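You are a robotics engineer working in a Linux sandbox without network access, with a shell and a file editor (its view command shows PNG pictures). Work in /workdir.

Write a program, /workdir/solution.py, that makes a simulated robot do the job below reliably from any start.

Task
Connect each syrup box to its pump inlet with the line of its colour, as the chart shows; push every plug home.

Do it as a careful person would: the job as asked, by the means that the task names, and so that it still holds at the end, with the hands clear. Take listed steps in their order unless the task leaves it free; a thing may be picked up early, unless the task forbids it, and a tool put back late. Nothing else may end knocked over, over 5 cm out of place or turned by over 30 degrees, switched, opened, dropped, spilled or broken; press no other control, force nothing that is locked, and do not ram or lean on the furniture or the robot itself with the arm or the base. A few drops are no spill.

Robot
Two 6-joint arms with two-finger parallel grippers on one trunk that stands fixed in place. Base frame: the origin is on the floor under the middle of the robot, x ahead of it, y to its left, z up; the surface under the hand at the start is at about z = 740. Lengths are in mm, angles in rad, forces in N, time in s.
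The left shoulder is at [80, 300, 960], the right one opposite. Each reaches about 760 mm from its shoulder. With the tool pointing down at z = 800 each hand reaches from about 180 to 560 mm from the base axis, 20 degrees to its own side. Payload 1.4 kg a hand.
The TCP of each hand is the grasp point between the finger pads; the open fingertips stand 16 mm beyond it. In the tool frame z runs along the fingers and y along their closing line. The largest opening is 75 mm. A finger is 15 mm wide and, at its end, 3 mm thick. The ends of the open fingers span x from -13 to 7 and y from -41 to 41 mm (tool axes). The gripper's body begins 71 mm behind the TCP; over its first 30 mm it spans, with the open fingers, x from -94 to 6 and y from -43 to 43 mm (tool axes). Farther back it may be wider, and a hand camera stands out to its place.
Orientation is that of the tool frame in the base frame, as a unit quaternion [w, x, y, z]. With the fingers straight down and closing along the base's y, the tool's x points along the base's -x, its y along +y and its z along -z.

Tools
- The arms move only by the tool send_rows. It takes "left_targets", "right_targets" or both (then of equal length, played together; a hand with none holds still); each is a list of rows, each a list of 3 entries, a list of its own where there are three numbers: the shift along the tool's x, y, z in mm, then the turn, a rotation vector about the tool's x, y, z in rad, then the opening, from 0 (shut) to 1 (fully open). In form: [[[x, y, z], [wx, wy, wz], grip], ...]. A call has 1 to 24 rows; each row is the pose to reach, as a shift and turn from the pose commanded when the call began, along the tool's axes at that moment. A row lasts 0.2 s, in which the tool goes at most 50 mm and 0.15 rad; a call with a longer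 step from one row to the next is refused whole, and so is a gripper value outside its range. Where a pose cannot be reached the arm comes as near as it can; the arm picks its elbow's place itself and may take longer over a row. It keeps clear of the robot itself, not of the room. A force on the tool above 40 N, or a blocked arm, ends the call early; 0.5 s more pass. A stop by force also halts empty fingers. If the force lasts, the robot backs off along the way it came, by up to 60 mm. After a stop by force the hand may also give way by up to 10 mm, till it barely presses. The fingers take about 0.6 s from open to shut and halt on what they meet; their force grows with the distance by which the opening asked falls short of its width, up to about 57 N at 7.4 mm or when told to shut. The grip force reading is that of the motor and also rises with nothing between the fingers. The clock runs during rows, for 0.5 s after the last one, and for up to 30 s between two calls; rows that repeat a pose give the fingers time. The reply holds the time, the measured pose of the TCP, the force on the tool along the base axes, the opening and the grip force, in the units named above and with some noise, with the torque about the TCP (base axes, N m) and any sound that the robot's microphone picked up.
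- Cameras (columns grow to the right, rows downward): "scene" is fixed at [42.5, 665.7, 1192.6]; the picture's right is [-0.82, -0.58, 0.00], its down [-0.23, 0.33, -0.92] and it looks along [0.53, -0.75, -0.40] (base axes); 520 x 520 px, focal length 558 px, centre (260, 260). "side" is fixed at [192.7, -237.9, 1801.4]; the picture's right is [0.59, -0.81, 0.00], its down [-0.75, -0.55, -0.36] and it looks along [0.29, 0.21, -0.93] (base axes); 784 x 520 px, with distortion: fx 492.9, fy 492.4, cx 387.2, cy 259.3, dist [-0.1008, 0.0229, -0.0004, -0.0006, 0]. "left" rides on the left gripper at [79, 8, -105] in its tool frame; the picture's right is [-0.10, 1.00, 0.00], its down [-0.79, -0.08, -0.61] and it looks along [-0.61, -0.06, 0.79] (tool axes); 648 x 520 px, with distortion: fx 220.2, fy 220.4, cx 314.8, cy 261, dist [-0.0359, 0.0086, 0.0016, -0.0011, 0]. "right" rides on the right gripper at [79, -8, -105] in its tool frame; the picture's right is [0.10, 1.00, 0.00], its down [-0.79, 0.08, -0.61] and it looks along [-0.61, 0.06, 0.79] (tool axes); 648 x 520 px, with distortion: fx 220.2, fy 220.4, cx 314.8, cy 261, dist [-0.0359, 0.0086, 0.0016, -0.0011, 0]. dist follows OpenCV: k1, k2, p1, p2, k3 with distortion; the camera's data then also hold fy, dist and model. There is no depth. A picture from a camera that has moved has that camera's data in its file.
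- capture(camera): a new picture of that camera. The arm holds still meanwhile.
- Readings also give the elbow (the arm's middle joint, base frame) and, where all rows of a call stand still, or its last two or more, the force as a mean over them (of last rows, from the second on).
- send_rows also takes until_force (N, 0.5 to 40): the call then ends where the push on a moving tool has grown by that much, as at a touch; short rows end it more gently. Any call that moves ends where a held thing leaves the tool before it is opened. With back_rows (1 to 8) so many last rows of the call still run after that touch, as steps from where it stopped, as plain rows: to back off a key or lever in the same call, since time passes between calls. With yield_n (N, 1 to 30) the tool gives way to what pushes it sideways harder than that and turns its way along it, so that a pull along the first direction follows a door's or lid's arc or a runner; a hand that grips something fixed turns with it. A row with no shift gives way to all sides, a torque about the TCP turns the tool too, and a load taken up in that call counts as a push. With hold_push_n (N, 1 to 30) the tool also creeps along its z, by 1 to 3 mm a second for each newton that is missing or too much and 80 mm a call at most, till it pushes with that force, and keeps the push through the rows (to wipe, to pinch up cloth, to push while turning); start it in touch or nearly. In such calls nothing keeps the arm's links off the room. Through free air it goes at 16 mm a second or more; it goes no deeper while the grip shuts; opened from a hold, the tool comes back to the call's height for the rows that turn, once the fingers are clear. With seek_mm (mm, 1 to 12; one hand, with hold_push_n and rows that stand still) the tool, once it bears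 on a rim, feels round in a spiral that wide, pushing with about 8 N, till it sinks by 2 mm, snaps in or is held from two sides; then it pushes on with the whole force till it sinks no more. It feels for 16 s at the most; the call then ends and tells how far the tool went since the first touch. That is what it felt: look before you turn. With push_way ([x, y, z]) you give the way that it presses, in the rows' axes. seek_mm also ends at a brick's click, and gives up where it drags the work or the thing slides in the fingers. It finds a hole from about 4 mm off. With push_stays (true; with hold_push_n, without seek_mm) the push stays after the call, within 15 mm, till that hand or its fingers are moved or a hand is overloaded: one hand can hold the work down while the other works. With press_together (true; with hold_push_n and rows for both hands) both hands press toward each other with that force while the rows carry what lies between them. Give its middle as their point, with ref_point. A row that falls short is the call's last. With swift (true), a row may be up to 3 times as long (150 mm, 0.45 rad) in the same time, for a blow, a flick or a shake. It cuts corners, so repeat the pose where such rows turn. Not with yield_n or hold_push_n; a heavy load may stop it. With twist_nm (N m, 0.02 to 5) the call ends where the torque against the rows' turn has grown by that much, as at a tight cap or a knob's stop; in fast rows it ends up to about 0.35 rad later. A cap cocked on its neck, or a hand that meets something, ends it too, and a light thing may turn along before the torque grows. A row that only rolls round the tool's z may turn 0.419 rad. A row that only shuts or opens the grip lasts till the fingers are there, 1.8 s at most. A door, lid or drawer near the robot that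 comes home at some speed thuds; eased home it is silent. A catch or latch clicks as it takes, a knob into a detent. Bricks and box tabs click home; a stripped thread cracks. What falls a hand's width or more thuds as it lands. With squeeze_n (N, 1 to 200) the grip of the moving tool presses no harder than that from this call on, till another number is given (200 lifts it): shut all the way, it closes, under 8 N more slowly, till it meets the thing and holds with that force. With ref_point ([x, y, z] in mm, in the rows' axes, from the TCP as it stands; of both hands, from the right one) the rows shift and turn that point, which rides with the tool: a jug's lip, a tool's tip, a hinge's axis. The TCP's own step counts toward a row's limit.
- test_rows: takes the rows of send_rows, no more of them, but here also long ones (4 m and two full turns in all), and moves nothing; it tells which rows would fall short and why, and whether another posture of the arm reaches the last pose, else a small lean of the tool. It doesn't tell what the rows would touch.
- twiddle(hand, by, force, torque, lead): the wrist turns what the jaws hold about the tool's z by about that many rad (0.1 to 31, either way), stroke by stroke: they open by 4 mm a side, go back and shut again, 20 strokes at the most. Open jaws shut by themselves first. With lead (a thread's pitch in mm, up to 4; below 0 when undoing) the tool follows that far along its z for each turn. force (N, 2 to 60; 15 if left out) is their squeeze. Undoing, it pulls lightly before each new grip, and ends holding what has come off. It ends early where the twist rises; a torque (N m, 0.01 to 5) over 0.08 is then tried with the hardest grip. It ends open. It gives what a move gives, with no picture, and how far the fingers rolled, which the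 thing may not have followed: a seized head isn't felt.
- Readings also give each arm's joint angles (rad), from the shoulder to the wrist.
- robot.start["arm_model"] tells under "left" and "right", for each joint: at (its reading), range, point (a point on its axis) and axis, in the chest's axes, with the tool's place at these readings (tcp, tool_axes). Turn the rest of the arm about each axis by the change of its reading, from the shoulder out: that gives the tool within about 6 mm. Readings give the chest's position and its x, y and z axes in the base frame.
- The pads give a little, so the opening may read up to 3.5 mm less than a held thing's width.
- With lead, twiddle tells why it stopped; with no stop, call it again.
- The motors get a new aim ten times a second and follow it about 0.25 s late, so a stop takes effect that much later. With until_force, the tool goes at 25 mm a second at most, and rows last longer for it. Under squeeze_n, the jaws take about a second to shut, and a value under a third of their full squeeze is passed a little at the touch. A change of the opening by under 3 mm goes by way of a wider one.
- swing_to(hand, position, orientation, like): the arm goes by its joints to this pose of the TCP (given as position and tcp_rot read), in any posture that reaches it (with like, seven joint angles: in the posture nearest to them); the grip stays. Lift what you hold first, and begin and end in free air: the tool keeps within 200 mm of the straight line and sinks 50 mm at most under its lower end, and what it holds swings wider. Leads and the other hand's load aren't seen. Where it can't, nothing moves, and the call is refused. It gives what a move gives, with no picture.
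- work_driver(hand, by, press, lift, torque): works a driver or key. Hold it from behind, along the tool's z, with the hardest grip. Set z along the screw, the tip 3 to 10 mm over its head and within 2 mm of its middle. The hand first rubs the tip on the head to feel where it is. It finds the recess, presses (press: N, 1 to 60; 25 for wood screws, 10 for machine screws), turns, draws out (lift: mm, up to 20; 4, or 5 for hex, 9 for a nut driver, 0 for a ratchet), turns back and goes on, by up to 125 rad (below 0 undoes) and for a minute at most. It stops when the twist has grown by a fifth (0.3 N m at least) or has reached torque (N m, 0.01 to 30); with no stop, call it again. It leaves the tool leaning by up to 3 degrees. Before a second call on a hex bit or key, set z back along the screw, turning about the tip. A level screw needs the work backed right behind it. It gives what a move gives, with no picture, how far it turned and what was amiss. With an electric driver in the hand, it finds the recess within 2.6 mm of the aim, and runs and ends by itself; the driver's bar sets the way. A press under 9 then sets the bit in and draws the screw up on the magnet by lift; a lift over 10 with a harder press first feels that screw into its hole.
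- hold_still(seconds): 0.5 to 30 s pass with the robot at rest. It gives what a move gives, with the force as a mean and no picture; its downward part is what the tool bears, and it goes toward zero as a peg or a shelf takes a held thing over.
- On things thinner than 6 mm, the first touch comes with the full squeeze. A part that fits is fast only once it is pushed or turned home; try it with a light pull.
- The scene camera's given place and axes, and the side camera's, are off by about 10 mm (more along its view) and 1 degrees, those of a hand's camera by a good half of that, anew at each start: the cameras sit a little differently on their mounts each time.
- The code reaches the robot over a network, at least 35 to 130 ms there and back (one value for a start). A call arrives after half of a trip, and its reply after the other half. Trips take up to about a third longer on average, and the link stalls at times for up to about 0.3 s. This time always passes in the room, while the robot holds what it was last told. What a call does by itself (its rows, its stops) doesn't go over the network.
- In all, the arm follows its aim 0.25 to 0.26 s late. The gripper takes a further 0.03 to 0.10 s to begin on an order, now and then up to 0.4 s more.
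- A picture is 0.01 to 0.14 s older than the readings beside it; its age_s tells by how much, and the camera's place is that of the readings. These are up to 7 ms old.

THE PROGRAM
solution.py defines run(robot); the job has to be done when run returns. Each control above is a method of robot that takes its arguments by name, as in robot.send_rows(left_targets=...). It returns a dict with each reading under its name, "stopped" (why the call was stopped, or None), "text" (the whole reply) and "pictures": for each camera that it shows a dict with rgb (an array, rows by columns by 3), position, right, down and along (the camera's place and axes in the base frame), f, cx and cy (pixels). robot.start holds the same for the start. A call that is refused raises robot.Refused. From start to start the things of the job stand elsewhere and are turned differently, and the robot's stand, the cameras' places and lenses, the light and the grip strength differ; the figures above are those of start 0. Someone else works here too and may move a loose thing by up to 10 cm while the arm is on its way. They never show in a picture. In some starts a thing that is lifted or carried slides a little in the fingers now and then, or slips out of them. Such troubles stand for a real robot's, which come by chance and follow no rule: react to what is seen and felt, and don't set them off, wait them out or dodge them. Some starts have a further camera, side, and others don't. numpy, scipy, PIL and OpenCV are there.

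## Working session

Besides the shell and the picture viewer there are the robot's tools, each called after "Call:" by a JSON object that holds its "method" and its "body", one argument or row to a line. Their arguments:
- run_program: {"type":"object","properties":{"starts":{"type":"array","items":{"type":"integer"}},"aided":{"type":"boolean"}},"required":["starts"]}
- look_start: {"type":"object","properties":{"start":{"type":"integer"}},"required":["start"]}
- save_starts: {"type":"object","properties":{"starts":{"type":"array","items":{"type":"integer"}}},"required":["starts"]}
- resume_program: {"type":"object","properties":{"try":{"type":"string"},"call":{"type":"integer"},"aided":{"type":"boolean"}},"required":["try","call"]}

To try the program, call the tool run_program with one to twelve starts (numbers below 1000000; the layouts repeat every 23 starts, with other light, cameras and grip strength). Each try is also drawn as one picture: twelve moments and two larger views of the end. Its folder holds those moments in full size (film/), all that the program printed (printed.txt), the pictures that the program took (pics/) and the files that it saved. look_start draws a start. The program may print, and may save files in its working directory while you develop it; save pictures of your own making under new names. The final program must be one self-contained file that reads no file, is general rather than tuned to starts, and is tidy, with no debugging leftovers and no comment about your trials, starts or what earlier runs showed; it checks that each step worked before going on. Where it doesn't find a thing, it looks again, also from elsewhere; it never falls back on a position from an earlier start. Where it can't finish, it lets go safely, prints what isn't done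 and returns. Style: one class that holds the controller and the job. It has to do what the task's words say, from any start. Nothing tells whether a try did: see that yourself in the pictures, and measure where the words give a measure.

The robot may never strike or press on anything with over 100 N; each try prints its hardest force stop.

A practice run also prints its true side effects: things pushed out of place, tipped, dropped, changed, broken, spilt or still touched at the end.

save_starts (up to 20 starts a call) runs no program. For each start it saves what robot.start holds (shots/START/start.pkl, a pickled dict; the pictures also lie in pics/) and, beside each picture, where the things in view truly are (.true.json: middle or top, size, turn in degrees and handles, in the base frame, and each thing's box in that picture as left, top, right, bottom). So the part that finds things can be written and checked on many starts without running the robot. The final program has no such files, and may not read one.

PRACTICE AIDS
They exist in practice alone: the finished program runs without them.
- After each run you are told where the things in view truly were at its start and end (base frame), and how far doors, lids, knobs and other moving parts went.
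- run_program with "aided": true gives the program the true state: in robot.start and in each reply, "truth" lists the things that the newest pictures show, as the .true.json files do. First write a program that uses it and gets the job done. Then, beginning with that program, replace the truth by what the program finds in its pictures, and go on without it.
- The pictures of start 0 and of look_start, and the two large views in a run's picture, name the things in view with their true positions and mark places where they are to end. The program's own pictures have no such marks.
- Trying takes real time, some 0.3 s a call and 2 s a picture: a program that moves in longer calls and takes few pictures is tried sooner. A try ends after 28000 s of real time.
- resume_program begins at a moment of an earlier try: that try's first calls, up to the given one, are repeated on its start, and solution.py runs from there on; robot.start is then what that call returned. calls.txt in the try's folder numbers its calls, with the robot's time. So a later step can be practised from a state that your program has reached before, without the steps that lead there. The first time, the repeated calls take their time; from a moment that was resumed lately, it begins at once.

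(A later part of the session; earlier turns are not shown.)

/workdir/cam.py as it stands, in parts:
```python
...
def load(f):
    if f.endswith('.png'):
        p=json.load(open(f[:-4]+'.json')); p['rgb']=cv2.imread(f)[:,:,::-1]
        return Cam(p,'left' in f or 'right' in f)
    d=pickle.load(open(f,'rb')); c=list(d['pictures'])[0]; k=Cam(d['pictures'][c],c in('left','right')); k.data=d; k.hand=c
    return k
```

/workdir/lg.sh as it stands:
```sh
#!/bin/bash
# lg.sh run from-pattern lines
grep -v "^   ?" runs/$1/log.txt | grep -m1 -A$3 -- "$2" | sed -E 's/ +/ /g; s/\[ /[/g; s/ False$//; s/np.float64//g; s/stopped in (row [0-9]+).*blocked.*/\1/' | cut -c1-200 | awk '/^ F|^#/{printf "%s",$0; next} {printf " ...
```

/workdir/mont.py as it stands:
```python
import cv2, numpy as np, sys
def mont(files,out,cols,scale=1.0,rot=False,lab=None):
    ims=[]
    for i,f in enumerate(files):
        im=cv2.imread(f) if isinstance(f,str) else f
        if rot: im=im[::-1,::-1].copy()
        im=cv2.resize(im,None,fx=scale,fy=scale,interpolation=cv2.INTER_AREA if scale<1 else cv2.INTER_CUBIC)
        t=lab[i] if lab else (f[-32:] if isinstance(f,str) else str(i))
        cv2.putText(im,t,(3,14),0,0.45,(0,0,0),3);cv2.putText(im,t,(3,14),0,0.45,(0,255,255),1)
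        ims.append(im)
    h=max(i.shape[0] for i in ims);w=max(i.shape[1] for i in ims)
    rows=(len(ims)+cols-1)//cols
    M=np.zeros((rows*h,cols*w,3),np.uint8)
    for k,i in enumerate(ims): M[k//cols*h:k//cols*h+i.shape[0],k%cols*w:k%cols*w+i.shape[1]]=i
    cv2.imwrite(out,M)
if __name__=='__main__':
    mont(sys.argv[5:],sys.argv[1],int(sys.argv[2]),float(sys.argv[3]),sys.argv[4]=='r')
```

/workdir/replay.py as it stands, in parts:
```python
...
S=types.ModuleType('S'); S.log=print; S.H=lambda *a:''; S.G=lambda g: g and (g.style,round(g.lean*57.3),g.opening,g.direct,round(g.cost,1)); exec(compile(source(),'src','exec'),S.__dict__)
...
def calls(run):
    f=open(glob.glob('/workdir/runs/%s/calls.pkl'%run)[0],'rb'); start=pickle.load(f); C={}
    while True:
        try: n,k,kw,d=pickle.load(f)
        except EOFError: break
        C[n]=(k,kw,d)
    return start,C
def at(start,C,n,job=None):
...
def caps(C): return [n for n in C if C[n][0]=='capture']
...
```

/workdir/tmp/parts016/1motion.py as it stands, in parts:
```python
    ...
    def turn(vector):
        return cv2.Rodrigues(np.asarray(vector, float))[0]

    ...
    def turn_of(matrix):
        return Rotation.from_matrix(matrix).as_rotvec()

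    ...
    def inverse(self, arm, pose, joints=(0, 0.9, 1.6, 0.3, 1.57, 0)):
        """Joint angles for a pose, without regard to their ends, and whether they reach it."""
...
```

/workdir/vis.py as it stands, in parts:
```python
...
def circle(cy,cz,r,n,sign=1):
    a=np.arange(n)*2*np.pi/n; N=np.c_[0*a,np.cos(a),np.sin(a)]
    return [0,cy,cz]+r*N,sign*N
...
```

View /workdir/tmp/a.jpg

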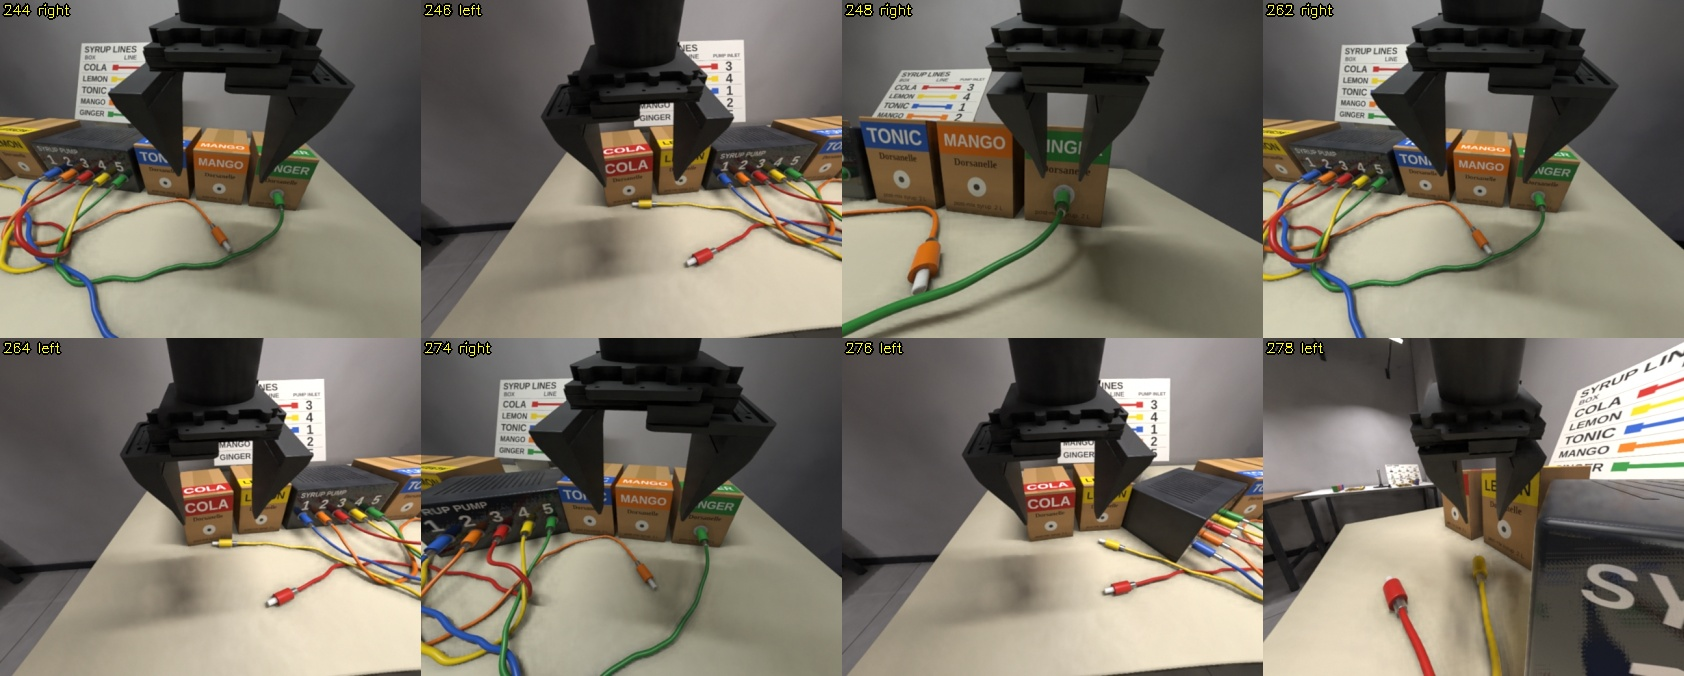

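```bash
cd /workdir && ./lg.sh 016_start18 "HANDLE 409" 50; grep -h STOPPED runs/016*/log.txt | cut -d' ' -f2- | sed -E 's/[0-9.]+/N/g' | sort | uniq -c
```

```text
HANDLE 409 553.4 green green ('right', 1, 40) lean0 sk0 o33 direct 0.0
 look_for 411 [(array([0.27, -2.66, -0.55]), -73, (1.39), (0.85))]
 clasp 414 ('right', 1, 40) lean0 sk0 o33 direct 0.0 -3.0 [1.98 -0.45 3.47] width 16.5
 present 417 True [454.25 -456.04 -0.21] held [-5.46 0. 14.81] 41.8
 hold 417 [0. 0.3 -1. ] 0.0 0.39
 astray [-13. -7. -0.]
 gap 11 421 True [-11.82 -3.07 0.92] [6.47 -5.7 -2.83 5.64 -19.87 12.12]
 gap 5 423 True [-4.52 -0.84 2.12] [7.35 -5.75 -1.73 5.5 -19.53 10.09]
 hold 423 [0. 0. 0.25] -0.5 0.65
 peck 424 [0. 1.6] [2.92 0.74 -0.79] F 3.0 [1.11 1.06 0.72] [-2.5, 1.2, 0.4] F 6.5 [3.7 2.49 1.79] [-6.3, 2.5, -0.2] F 10.0 [9.38 3.51 2.88] [-9.7, 2.5, -0.7] F 10.0 [10.96 3.96 2.47] [-13.8, 2.1, 1.4]#429 STOPPED row 1 F 13.5 [8.58 0.2 0.24] [-1.7, -0.1, 0.7]#431 STOPPED row 1 F 17.0 [8.5 0.09 0.24] [-1.6, -0.4, 2.7]#434 STOPPED row 1 F 20.5 [8.34 0.28 0.25] [-1.3, -0.4, 0.9]#437 STOPPED row 1 F 24.0 [8.54 0.54 0.53] [0.0, -0.5, 0.5] F -2.5 [7.86 0.36 0.85] [6.3, -3.5, -2.6]
 INSERT FAILED 443
HANDLE 448 605.4 green green push_home
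 at 0.7916666666666666 [0.13 0.3 -2.41] F 3.0 [15.27 4.63 4.29] [-3.1, -0.1, -2.8] F 6.5 [16.22 5.76 5.43] [-7.7, 0.4, -2.8] F 10.0 [17.56 6.91 5.9 ] [-11.4, 1.6, -1.9]#456 STOPPED row 1 F 13.5 [14.85 2.54 3.38] [-1.0, 0.4, 0.3]#459 STOPPED row 1 F 17.0 [15.01 2.95 3.47] [-0.7, 0.0, 0.3]#462 STOPPED row 1 F 20.5 [15.13 2.32 3.66] [-1.6, 0.8, 0.8]#465 STOPPED row 1 F 24.0 [15.2 2.9 3.56] [-1.6, 1.1, -0.4]
HANDLE 474 635.5 green green push_home
 at 0.7916666666666666 [0.01 0.7 -1.87] F 3.0 [13.51 4.77 -0.22] [-7.0, -0.5, 2.3] F 6.5 [14.43 6.08 0.92] [-9.8, -0.1, -0.1] F 10.0 [15.61 7.12 1.62] [-13.4, 1.5, 1.2]#482 STOPPED row 1 F 13.5 [13.15 3.06 -0.69] [-1.3, -0.2, 0.3]#485 STOPPED row 1#485 ~ heard: snap F 17.0 [19.47 4.52 -0.25] [0.2, 0.1, -1.5] True
HANDLE 498 665.5 red red ('right', 1, 25) lean0 sk0 o33 relay 3.5
 look_for 501 [(array([-2.58, -0.23, -0.15]), 83, (1.31), (0.62))]
 hoses 10.0
 clasp 504 ('right', 1, 25) lean0 sk0 o26 relay 3.5 5.5 [1.26 0.05 5.05] width 16.3
      1 STOPPED stopped in row N (left hand): the arm was blocked (hand on something outside); the commanded pose is now the measured one
    132 STOPPED stopped in row N (left hand): the arm was blocked; the commanded pose is now the measured one
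      1 STOPPED stopped in row N (left hand): the force on the tool passed its limit at N N (the readings are from after the stop); the commanded pose is now the measured one
      5 STOPPED stopped in row N (right hand): the arm was blocked (hand on something outside); the commanded pose is now the measured one
    195 STOPPED stopped in row N (right hand): the arm was blocked; the commanded pose is now the measured one
      2 STOPPED stopped in row N (right hand): the force on the tool passed its limit at N N (the readings are from after the stop); the commanded pose is now the measured one
```

```bash
cd /workdir && cat > t_block.py <<'EOF'
from replay import *
from scipy.spatial.transform import Rotation as Ro
out=[]
for r in sorted(glob.glob('runs/'+sys.argv[1])):
    s,C=calls(r[5:]); cmd={}; prev={}
    def pose(d,h): w,x,y,z=d[h+'_tcp_rot']; return np.array(d[h+'_position']),Ro.from_quat([x,y,z,w]).as_matrix()
    j,_=at(s,C,caps(C)[0]); last=s
    for n,(k,kw,d) in C.items():
        if k=='capture': continue
        if k=='swing_to': h=kw['hand']; w,x,y,z=kw['orientation']; cmd[h]=np.array(kw['position']),Ro.from_quat([x,y,z,w]).as_matrix()
        else:
            h='left' if 'left_targets' in kw else 'right'; rows=kw[h+'_targets']; P,R=cmd[h]; cmd[h]=P+R@rows[-1][0],R@j.turn(rows[-1][1])
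            if kw.get('swift'):
                p0,r0=pose(last,h); p1,r1=pose(d,h); arm=j.arms[h]; q0=np.array(last[h+'_joint angles'])[S.JOINTS]; qa=j.inverse(arm,cmd[h],q0)[0]
                out.append([int(r.split('start')[1]),n,bool(d['stopped']),np.linalg.norm(rows[-1][0]),np.linalg.norm(rows[-1][1]),np.linalg.norm(P-p0),np.linalg.norm(cmd[h][0]-p0),np.linalg.norm(j.turn_of(r0.T@cmd[h][1])),np.abs(qa-q0).max(),np.linalg.norm(p1-p0),np.linalg.norm(last[h+'_force']),np.linalg.norm(d[h+'_force']),d['clock']-last['clock']])
        last=d
out=np.array(out); np.save('tmp/block.npy',out)
print('start n stop step rot lag0 lag1 rotlag qlag moved F0 F1 dt')
fw=out[:,6]>out[:,5]
for name,m in (('fwd stop',fw&(out[:,2]==1)),('fwd ok',fw&(out[:,2]==0)),('back stop',~fw&(out[:,2]==1)),('back ok',~fw&(out[:,2]==0))):
    print(name,m.sum()); print(np.percentile(out[m][:,3:],[0,5,25,50,75,95,100],axis=0))
EOF
python3 t_block.py '016*'
```

```text
start n stop step rot lag0 lag1 rotlag qlag moved F0 F1 dt
fwd stop 333
[[ 25.27   0.09   0.75  74.88   0.24   0.16   0.32   1.84   0.22   1.2 ]
 [ 28.79   0.09  34.51  87.87   0.29   0.22   0.57   3.73   0.78   1.2 ]
 [ 31.38   0.1   64.68 113.42   0.37   0.26   1.22   6.5    1.45   1.3 ]
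 [ 67.32   0.22  73.   134.28   0.44   0.31   1.81   8.6    2.34   1.3 ]
 [ 71.87   0.23  99.65 144.38   0.47   0.34   2.77  13.81   3.18   1.4 ]
 [ 77.09   0.25 117.2  168.01   0.55   0.39   4.63  17.69   4.29   1.4 ]
 [ 80.53   0.26 170.42 199.84   0.67   0.48  10.42  28.23   6.31   1.6 ]]
fwd ok 1428
[[  0.6    0.     0.35   1.56   0.     0.     0.     0.14   0.61   0.7 ]
 [  4.02   0.     0.71   6.45   0.02   0.01   0.55   0.9    1.84   0.7 ]
 [ 20.58   0.08   4.84  28.75   0.09   0.07   1.19   2.6    4.39   0.8 ]
 [ 27.4    0.09  22.64  56.06   0.19   0.13   1.66   4.74   7.32   0.8 ]
 [ 31.22   0.1   53.65  80.56   0.26   0.19   2.46   7.74  11.31   0.8 ]
 [ 69.57   0.23  87.31 114.27   0.37   0.26   5.53  14.62  17.02   0.9 ]
 [ 79.05   0.26 141.78 172.34   0.56   0.4   29.02  23.05  28.23   1.1 ]]
back stop 0Traceback (most recent call last):
  File "/workdir/t_block.py", line 21, in <module>
    print(name,m.sum()); print(np.percentile(out[m][:,3:],[0,5,25,50,75,95,100],axis=0))
                               ~~~~~~~~~~~~~^^^^^^^^^^^^^^^^^^^^^^^^^^^^^^^^^^^^^^^^^^^
    return _quantile_unchecked(
        a, q, axis, out, overwrite_input, method, keepdims, weights)
    return _ureduce(a,
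                    func=_quantile_ureduce_func,
    ...<5 lines>...
                    overwrite_input=overwrite_input,
                    method=method)
    r = func(a, **kwargs)
    result = _quantile(arr,
                       quantiles=q,
    ...<2 lines>...
                       out=out,
                       weights=wgt)
    slices_having_nans = np.isnan(arr[-1, ...])
                                  ~~~^^^^^^^^^
IndexError: index -1 is out of bounds for axis 0 with size 0
```

```bash
cd /workdir && sed -i "s/,d\['clock'\]-last\['clock'\]\])/,d['clock']-last['clock'],*(qa-q0),*(qa-j.inverse(arm,(P,R),q0)[0]),*q0])/; s/    print(name,m.sum()); print.*/    print(name,m.sum())/" t_block.py && python3 t_block.py '016*' && cat > /tmp/v.py <<'EOF'
import numpy as np,cv2
from mont import mont
o=np.load('tmp/block.npy'); o=o[o[:,6]>o[:,5]]
L=o[:,13:19];D=o[:,19:25];Q=o[:,25:31]
def sc(x,y,name):
    im=np.full((450,450,3),255,'u1'); 
    for a,b,s in zip((x-x.min())/np.ptp(x),(y-y.min())/np.ptp(y),o[:,2]): cv2.circle(im,(int(10+430*a),int(440-400*b)),2,(0,0,255) if s else (0,140,0),-1)
    cv2.putText(im,'%s x[%.2f %.2f] y[%.2f %.2f]'%(name,x.min(),x.max(),y.min(),y.max()),(5,30),0,.42,(0,0,0)); return im
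ql=np.abs(L).max(1); ql0=np.abs(L-D).max(1)
mont([sc(ql,o[:,6],'qlag,poslag'),sc(ql,ql0,'qlag,qlag0'),sc(ql,o[:,9].clip(0,8),'qlag,moved'),sc(ql,o[:,7],'qlag,rotlag'),sc(L[:,3],L[:,4],'L3,L4'),sc(L[:,1],L[:,2],'L1,L2'),sc(ql,o[:,0],'qlag,start'),sc(o[:,6],o[:,5],'poslag,poslag0')],'tmp/a.jpg',4,1)
EOF
python3 /tmp/v.py
```

```text
start n stop step rot lag0 lag1 rotlag qlag moved F0 F1 dt
fwd stop 333
fwd ok 1428
back stop 0
back ok 245
```

View /workdir/tmp/a.jpg

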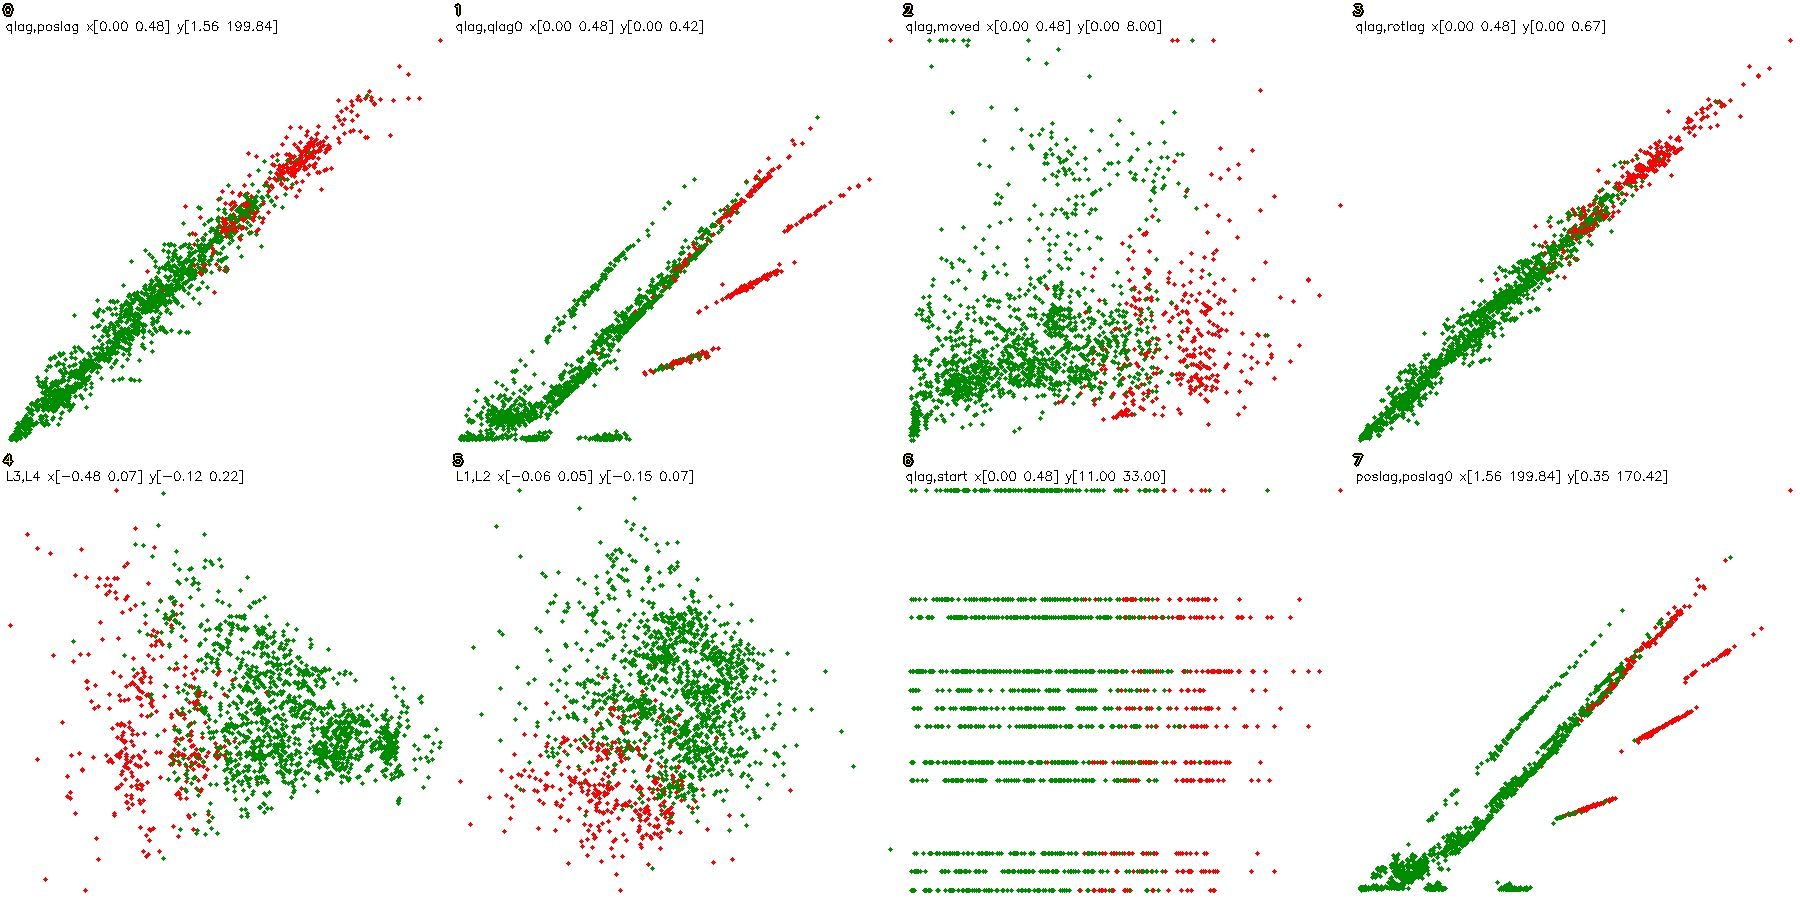

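```bash
cd /workdir && wc -l parts/*.py && cat parts/0head.py parts/1motion.py
```

```text
   96 parts/0head.py
  231 parts/1motion.py
  374 parts/2vision.py
  125 parts/3plugs.py
   47 parts/4chart.py
  181 parts/5plan.py
  317 parts/6handle.py
  187 parts/7job.py
 1558 total
"""Connects each syrup box to its pump inlet with the line of its colour.

Lengths are in mm, angles in rad. A pose is a pair (position, rotation matrix).
"Read" poses are those that the motors report; all others are corrected by a
calibration that the hand cameras keep up against the fronts of boxes and pump.
"""
import itertools
from types import SimpleNamespace as Record

import cv2
import numpy as np
from scipy.optimize import linear_sum_assignment
from scipy.spatial.transform import Rotation

DEG = np.pi / 180
X, Y, Z = np.eye(3)
SPOKES = np.array([(0, np.cos(a), np.sin(a)) for a in np.arange(24) * 15 * DEG])
SIDES = {"left": 1, "right": -1}
JOINTS = [0, 1, 3, 4, 5, 6]
JOINT_STIFFNESS = np.array([80e3, 80e3, 80e3, 10e3, 10e3, 10e3])  # N mm / rad
JOINT_SLACK = np.array([2.5, 1.5, 2, 4, 4, 4]) / 1000  # their play from picture to picture
# How far a joint's aim leads it when it runs down and up; refined while working.
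FRICTION_LEAD = np.array([[-6, -22, -18, -17, -16, -15], [6, 18, 12, 16, 16, 15]]) / 1000
MOST_STRAIN = np.array([40, 40, 40, 80, 80, 80]) / 1000  # extra lead against a line's pull

# Hue, its tolerance and the least saturation of each line and label.
COLOURS = {"red": (2, 12, 0.5), "yellow": (49, 8, 0.52), "blue": (223, 18, 0.4),
           "orange": (23.5, 7, 0.5), "green": (120, 34, 0.32)}
# The digits 1 to 5 as pen strokes: x and y of each point in turn.
DIGITS = [(2, 5, 9, 0, 9, 24, 1, 24, 16, 24),
          (1, 6, 4, 1, 8, 0, 13, 1, 15, 6, 12, 11, 4, 18, 1, 24, 16, 24),
          (1, 5, 4, 1, 10, 0, 14, 3, 14, 8, 7, 12, 14, 14, 15, 19, 12, 23, 5, 24, 1, 19),
          (12, 24, 12, 0, 0, 17, 17, 17),
          (15, 0, 3, 0, 2, 11, 8, 9, 14, 11, 15, 17, 13, 23, 5, 24, 1, 19)]
TABLE_COLOUR = np.array([200, 185, 160])
FRONTS = [*COLOURS, "pump"]

TABLE = 740.0
SIGHT = 750.0  # how far a hand camera sees well
TRUNK_LIMIT = 192.0  # the least x of a hand camera
SOCKET_HEIGHT = 45.0
INLET_PITCH = 46.0
SIZES = {name: np.array([150, 250, 120] if name == "pump" else [150, 110, 135]) for name in FRONTS}
GRID_STEP = 2
GRID = np.moveaxis(np.mgrid[170:690:GRID_STEP, -720:720:GRID_STEP, TABLE:TABLE + 1][..., 0], 0, 2)

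# A plug, measured along its axis from the middle of its coloured barrel.
BARREL_RADIUS = 9.0
BARREL_END = 15.0
NOZZLE_END = 31.0
FERRULE_END = -27.0
LINE_LENGTH = 550.0
SEEN = 0.36  # the share of its outline at which a plug in a socket counts as seen

# The hand leans back by TILT to keep its body off the boxes; TIP is then its lowest point.
TILT = 40 * DEG
TIP = np.array([5.7, 0.0, 16.0])
WRIST = np.array([-44.0, 0.0, -166.0])
GRASP_BEHIND = 10.0
HELD_WIDTH = (13.5, 17.9)
HOVER, OVER_HOSES, ON_TABLE = 75.0, 5.5, -3.0  # heights aimed at with TIP
CARRY_PACE = 28.0
TIME_LIMIT = 1800.0

# Where the tip is aimed, aside and above a socket, and where it feels round from there.
# It is run OVERRUN past the socket's face, and so slides down that by a few mm.
AIM = np.array([0.0, 1.6])
PECKS = np.array([(0, 0), (0, -2.2), (0, 2.5), (2, 0), (-2, 0),
                  (0, 0), (1.8, -3), (-1.8, -3), (2, 3), (-2, 3)])
OVERRUN = 5.0

# Places to look from: x, y, z, heading and tilt.
APART = (320, 320, 1010, 0, 0)
SURVEY = [(330, 160, 960, -10, 42), (340, 300, 930, -50, 30), (340, 240, 940, 30, 35)]
OUTLOOKS = [(340, 320, 925, 0, 20), (360, 170, 960, -10, 12), (350, 430, 940, -10, 15)]
FARTHER_OUT = [(330, 450, 980, 0, 40), (330, 120, 1020, -25, 30), (330, 330, 1020, 15, 30)]


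class SyrupLines:
    def __init__(self, robot):
        self.robot = robot
        self.reading = dict(robot.start)
        self.arms = {name: self.make_arm(name, 13 * i) for i, name in enumerate(SIDES)}
        # The calibration holds, for each arm, joint offsets, shoulder sag and camera
        # mount, and then x, y and turn of each front.
        arm = [0.01, 0.02, 0.02, 0.04, 0.04, 0.06, 0.02, 7, 7, 7, 0.01, 0.01, 0.01]
        self.state = np.zeros(26 + 3 * len(FRONTS))
        self.spread = np.diag(np.square(2 * arm + [50, 50, 0.2] * len(FRONTS)))
        self.slots = {name: slice(26 + 3 * i, 29 + 3 * i) for i, name in enumerate(FRONTS)}
        self.found = set()
        self.chart = np.zeros((5, 5))
        self.ports = []
        self.ground = {}
        self.failed = []
        self.snapped = False

    # ---------------------------------------------------------------- geometry

    @staticmethod
    def turn(vector):
        return cv2.Rodrigues(np.asarray(vector, float))[0]

    @staticmethod
    def turn_of(matrix):
        return Rotation.from_matrix(matrix).as_rotvec()

    @staticmethod
    def unit(vectors):
        return vectors / (np.linalg.norm(vectors, axis=-1, keepdims=True) + 1e-12)

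    @staticmethod
    def level(heading):
        return np.array([np.cos(heading), np.sin(heading), 0.0])

    @staticmethod
    def heading_of(axis):
        return np.arctan2(axis[1], axis[0])

    def attitude(self, heading, tilt, lean=0.0):
        """Tool axes: fingers down, camera looking along heading, leaning back and aside."""
        return (self.turn(heading * Z) @ self.turn(lean * X) @ self.turn(-tilt * Y)
                @ np.diag([-1.0, 1.0, -1.0]))

    def make_arm(self, name, first):
        start = self.robot.start
        model = start["arm_model"][name]
        chest, axes = np.array(start["chest position"]), np.array(start["chest axes"])
        tool = Rotation.from_matrix((np.array(model["tool_axes"]) @ axes).T).as_matrix()
        picture = start["pictures"][name]
        upright = np.c_[picture["right"], picture["down"], picture["along"]] * [-1, -1, 1]
        arm = Record(
            name=name, side=SIDES[name], slot=slice(first, first + 13),
            zero=np.array(model["at"])[JOINTS], limits=np.array(model["range"])[JOINTS].T,
            points=chest + np.array(model["point"])[JOINTS] @ axes,
            axes=self.unit(np.array(model["axis"])[JOINTS] @ axes),
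            tool=(chest + np.array(model["tcp"]) @ axes, tool),
            lead=FRICTION_LEAD.copy(), slack=np.zeros(6), strain=np.zeros(6),
            held=None, gains=None, opening=min(start[name + "_opening"], 75.0))
        arm.camera = ((picture["position"] - arm.tool[0]) @ tool,
                      Rotation.from_matrix(tool.T @ upright).as_matrix())
        arm.joints = self.inverse(arm, self.read_pose(arm), arm.zero)[0]
        arm.aim = arm.joints.copy()
        return arm

    def forward(self, arm, joints):
        """The tool's position and axes, and a point on and the direction of each joint axis."""
        turn, shift, points, axes = np.eye(3), np.zeros(3), [], []
        for point, axis, angle in zip(arm.points, arm.axes, joints - arm.zero):
            points.append(turn @ point + shift)
            axes.append(turn @ axis)
            turn = turn @ self.turn(axis * angle)
            shift = points[-1] - turn @ point
        return turn @ arm.tool[0] + shift, turn @ arm.tool[1], np.array(points), np.array(axes)

    def inverse(self, arm, pose, joints=(0, 0.9, 1.6, 0.3, 1.57, 0)):
        """Joint angles for a pose, without regard to their ends, and whether they reach it."""
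        joints = np.array(joints, float)
        for _ in range(30):
            position, turn, points, axes = self.forward(arm, joints)
            error = np.r_[(pose[0] - position) / 200, self.turn_of(pose[1] @ turn.T)]
            if error @ error < 1e-9:
                return joints, True
            rates = np.c_[np.cross(axes, position - points) / 200, axes]
            step = np.linalg.solve(rates @ rates.T + 1e-3 * np.eye(6), rates @ error)
            joints += step * min(1.0, 0.5 / np.abs(step).max())
        return joints, False

    def read_pose(self, arm):
        w, x, y, z = self.reading[arm.name + "_tcp_rot"]
        return (np.array(self.reading[arm.name + "_position"], float),
                Rotation.from_quat([x, y, z, w]).as_matrix())

    def reach_of(self, arm, joints):
        """How far out the wrist is, from about -1 to 1: the shoulder sags with it."""
        points = self.forward(arm, joints)[2]
        return np.linalg.norm((points[3] - points[1])[:2]) / 200 - 1.5

    def offsets(self, arm, joints):
        """True joint angles less read ones."""
        own = self.state[arm.slot]
        return own[:6] + arm.slack + np.eye(6)[1] * own[6] * self.reach_of(arm, joints)

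    def pose(self, arm):
        return self.forward(arm, arm.joints + self.offsets(arm, arm.joints))[:2]

    def joints_for(self, arm, pose, margin=0.0):
        """The joint readings at which the tool has this pose, or None if there are none."""
        joints, reached = self.inverse(arm, pose)
        joints -= self.offsets(arm, joints)
        low, high = arm.limits
        stretched = joints[2] < 0.35 + 2 * margin
        if not reached or stretched or min(*(joints - low), *(high - joints)) < 0.035 + margin:
            return None
        position, turn = self.forward(arm, joints)[:2]
        return joints if (position + turn @ arm.camera[0])[0] > TRUNK_LIMIT else None

    # ------------------------------------------------------------------ motion

    def note(self, reply):
        self.reading.update(reply)
        self.snapped |= "snap" in str(reply.get("heard"))
        for arm in self.arms.values():
            joints = np.array(self.reading[arm.name + "_joint angles"])[JOINTS]
            arm.joints = self.inverse(arm, self.read_pose(arm), joints)[0]

    def send(self, arm, aims, **options):
        """Plays joint aims as rows, one each; False if the robot stopped on the way."""
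        aims = np.clip(aims, arm.limits[0] + 0.004, arm.limits[1] - 0.004)
        for first in range(0, len(aims), 24):
            origin, axes = self.forward(arm, arm.aim)[:2]
            rows = []
            for aim in aims[first:first + 24]:
                position, turn = self.forward(arm, aim)[:2]
                rows.append([((position - origin) @ axes).tolist(),
                             self.turn_of(axes.T @ turn).tolist(), arm.opening / 75])
            try:
                self.note(self.robot.send_rows(**{arm.name + "_targets": rows}, **options))
                failed = self.reading["stopped"] or "out of reach" in self.reading["text"]
            except self.robot.Refused:
                failed = True
            arm.aim = aim
            if failed:
                self.rest(arm)
                return False
        return True

    def rest(self, arm):
        """Commands the pose where the arm is, so that the commanded pose is known."""
        arm.aim = arm.joints.copy()
        try:
            self.note(self.robot.swing_to(
                hand=arm.name, position=self.reading[arm.name + "_position"],
                orientation=self.reading[arm.name + "_tcp_rot"],
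                like=self.reading[arm.name + "_joint angles"]))
        except self.robot.Refused:
            pass

    def steps(self, arm, start, goal, pace):
        """Joint aims from start to goal that move the tool by at most pace each."""
        probes = [self.forward(arm, joints) for joints in np.linspace(start, goal, 7)]
        count = max(max(np.linalg.norm(b[0] - a[0]) / pace,
                        np.linalg.norm(self.turn_of(a[1].T @ b[1])) / min(0.13, pace / 120))
                    for a, b in zip(probes, probes[1:]))
        return list(np.linspace(start, goal, int(6 * count) + 2)[1:])

    def led(self, arm, joints, change):
        """The aim at which joints that run in the sense of change come to rest there."""
        return joints + np.where(change > 0, arm.lead[1], arm.lead[0])

    def learn_friction(self, arm, goal, change):
        for j in np.flatnonzero(np.abs(change) > 0.012):
            arm.lead[int(change[j] > 0), j] += np.clip(goal[j] - arm.joints[j], -0.015, 0.015) / 2
        arm.lead = np.clip(arm.lead, FRICTION_LEAD - 0.03, FRICTION_LEAD + 0.03)

    def drive(self, arm, way, pace=35.0, learn=True):
        """Goes through joint readings, leading each joint by what its friction holds back."""
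        aims = [arm.aim]
        for previous, goal in zip([arm.joints, *way], way):
            change = goal - previous
            aim = np.where(np.abs(change) > 0.001, self.led(arm, goal, change), aims[-1])
            aims += self.steps(arm, aims[-1], aim, pace)
        easing = [aims[-1] + share * (aims[-2] - aims[-1]) for share in (0.4, 0.12, 0, 0)]
        if not self.send(arm, aims[1:-1] + easing):
            return False
        if learn and not arm.held:
            self.learn_friction(arm, goal, change)
        return True

    def move(self, arm, *poses, pace=35.0, learn=True):
        """Goes through poses; False if one is out of reach or the arm was stopped."""
        way = [self.joints_for(arm, pose) for pose in poses]
        return all(joints is not None for joints in way) and self.drive(arm, way, pace, learn)

    def run_up(self, arm, pose, point, way):
        """A joint motion that brings a point of the tool straight in and turns every joint."""
        goal, changes = self.inverse(arm, pose)[0], []
        for yaw, pitch in itertools.product((-0.03, 0, 0.03), repeat=2):
            turn = self.turn(yaw * Z) @ pose[1] @ self.turn(pitch * Y)
            start = pose[0] + (pose[1] - turn) @ point - 12 * way
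            changes.append(goal - self.inverse(arm, (start, turn), goal)[0])
        return max(changes, key=lambda change: np.abs(change[:5]).min())

    def land(self, arm, pose, run_up, gain):
        """Backs off and runs up to a pose: joints that start from rest would stick or jump.

        The share gain of what they miss it by is added to their lead for the next time.
        """
        goal = self.joints_for(arm, pose)
        if goal is None:
            return False
        back = self.led(arm, goal + arm.strain - run_up, -run_up)
        aim = self.led(arm, goal + arm.strain, run_up)
        if not self.send(arm, [*self.steps(arm, arm.aim, back, 15), back,
                               *np.linspace(aim - run_up, aim, 5), aim]):
            return False
        missed = np.clip(goal - arm.joints, -MOST_STRAIN / 2, MOST_STRAIN / 2)
        arm.strain = np.clip(arm.strain + gain * missed, -MOST_STRAIN, MOST_STRAIN)
        return True

    def press(self, arm, pose, point, force):
        """Aims so far past a pose that the soft joints there bear a force at a tool's point."""
        goal = self.joints_for(arm, pose)
        if goal is None:
            return False
        ahead = self.inverse(arm, (pose[0] + 2 * self.unit(force), pose[1]), goal)[0]
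        change = ahead - self.offsets(arm, goal) - goal
        position, turn, pivots, hinges = self.forward(arm, ahead)
        give = np.cross(hinges, position + turn @ point - pivots) @ force / JOINT_STIFFNESS
        aim = np.where(np.abs(change) > 0.001, self.led(arm, goal, change), goal) + give
        return self.creep(arm, aim + arm.strain)

    def relax(self, arm):
        return self.creep(arm, arm.joints + arm.lead.mean(axis=0) + arm.strain)

    def creep(self, arm, aim):
        """Goes by one row a call: over several, an arm that stays behind counts as blocked."""
        steps = self.steps(arm, arm.aim, aim, 45)[::-2][::-1]
        return all(self.send(arm, [step], swift=True) for step in steps)

    def grip(self, arm, opening):
        """Sets the fingers' opening and gives the one that they reach."""
        arm.opening = opening
        for _ in range(3):
            if self.send(arm, [arm.aim] * 2):
                break
        return self.reading[arm.name + "_opening"]
```

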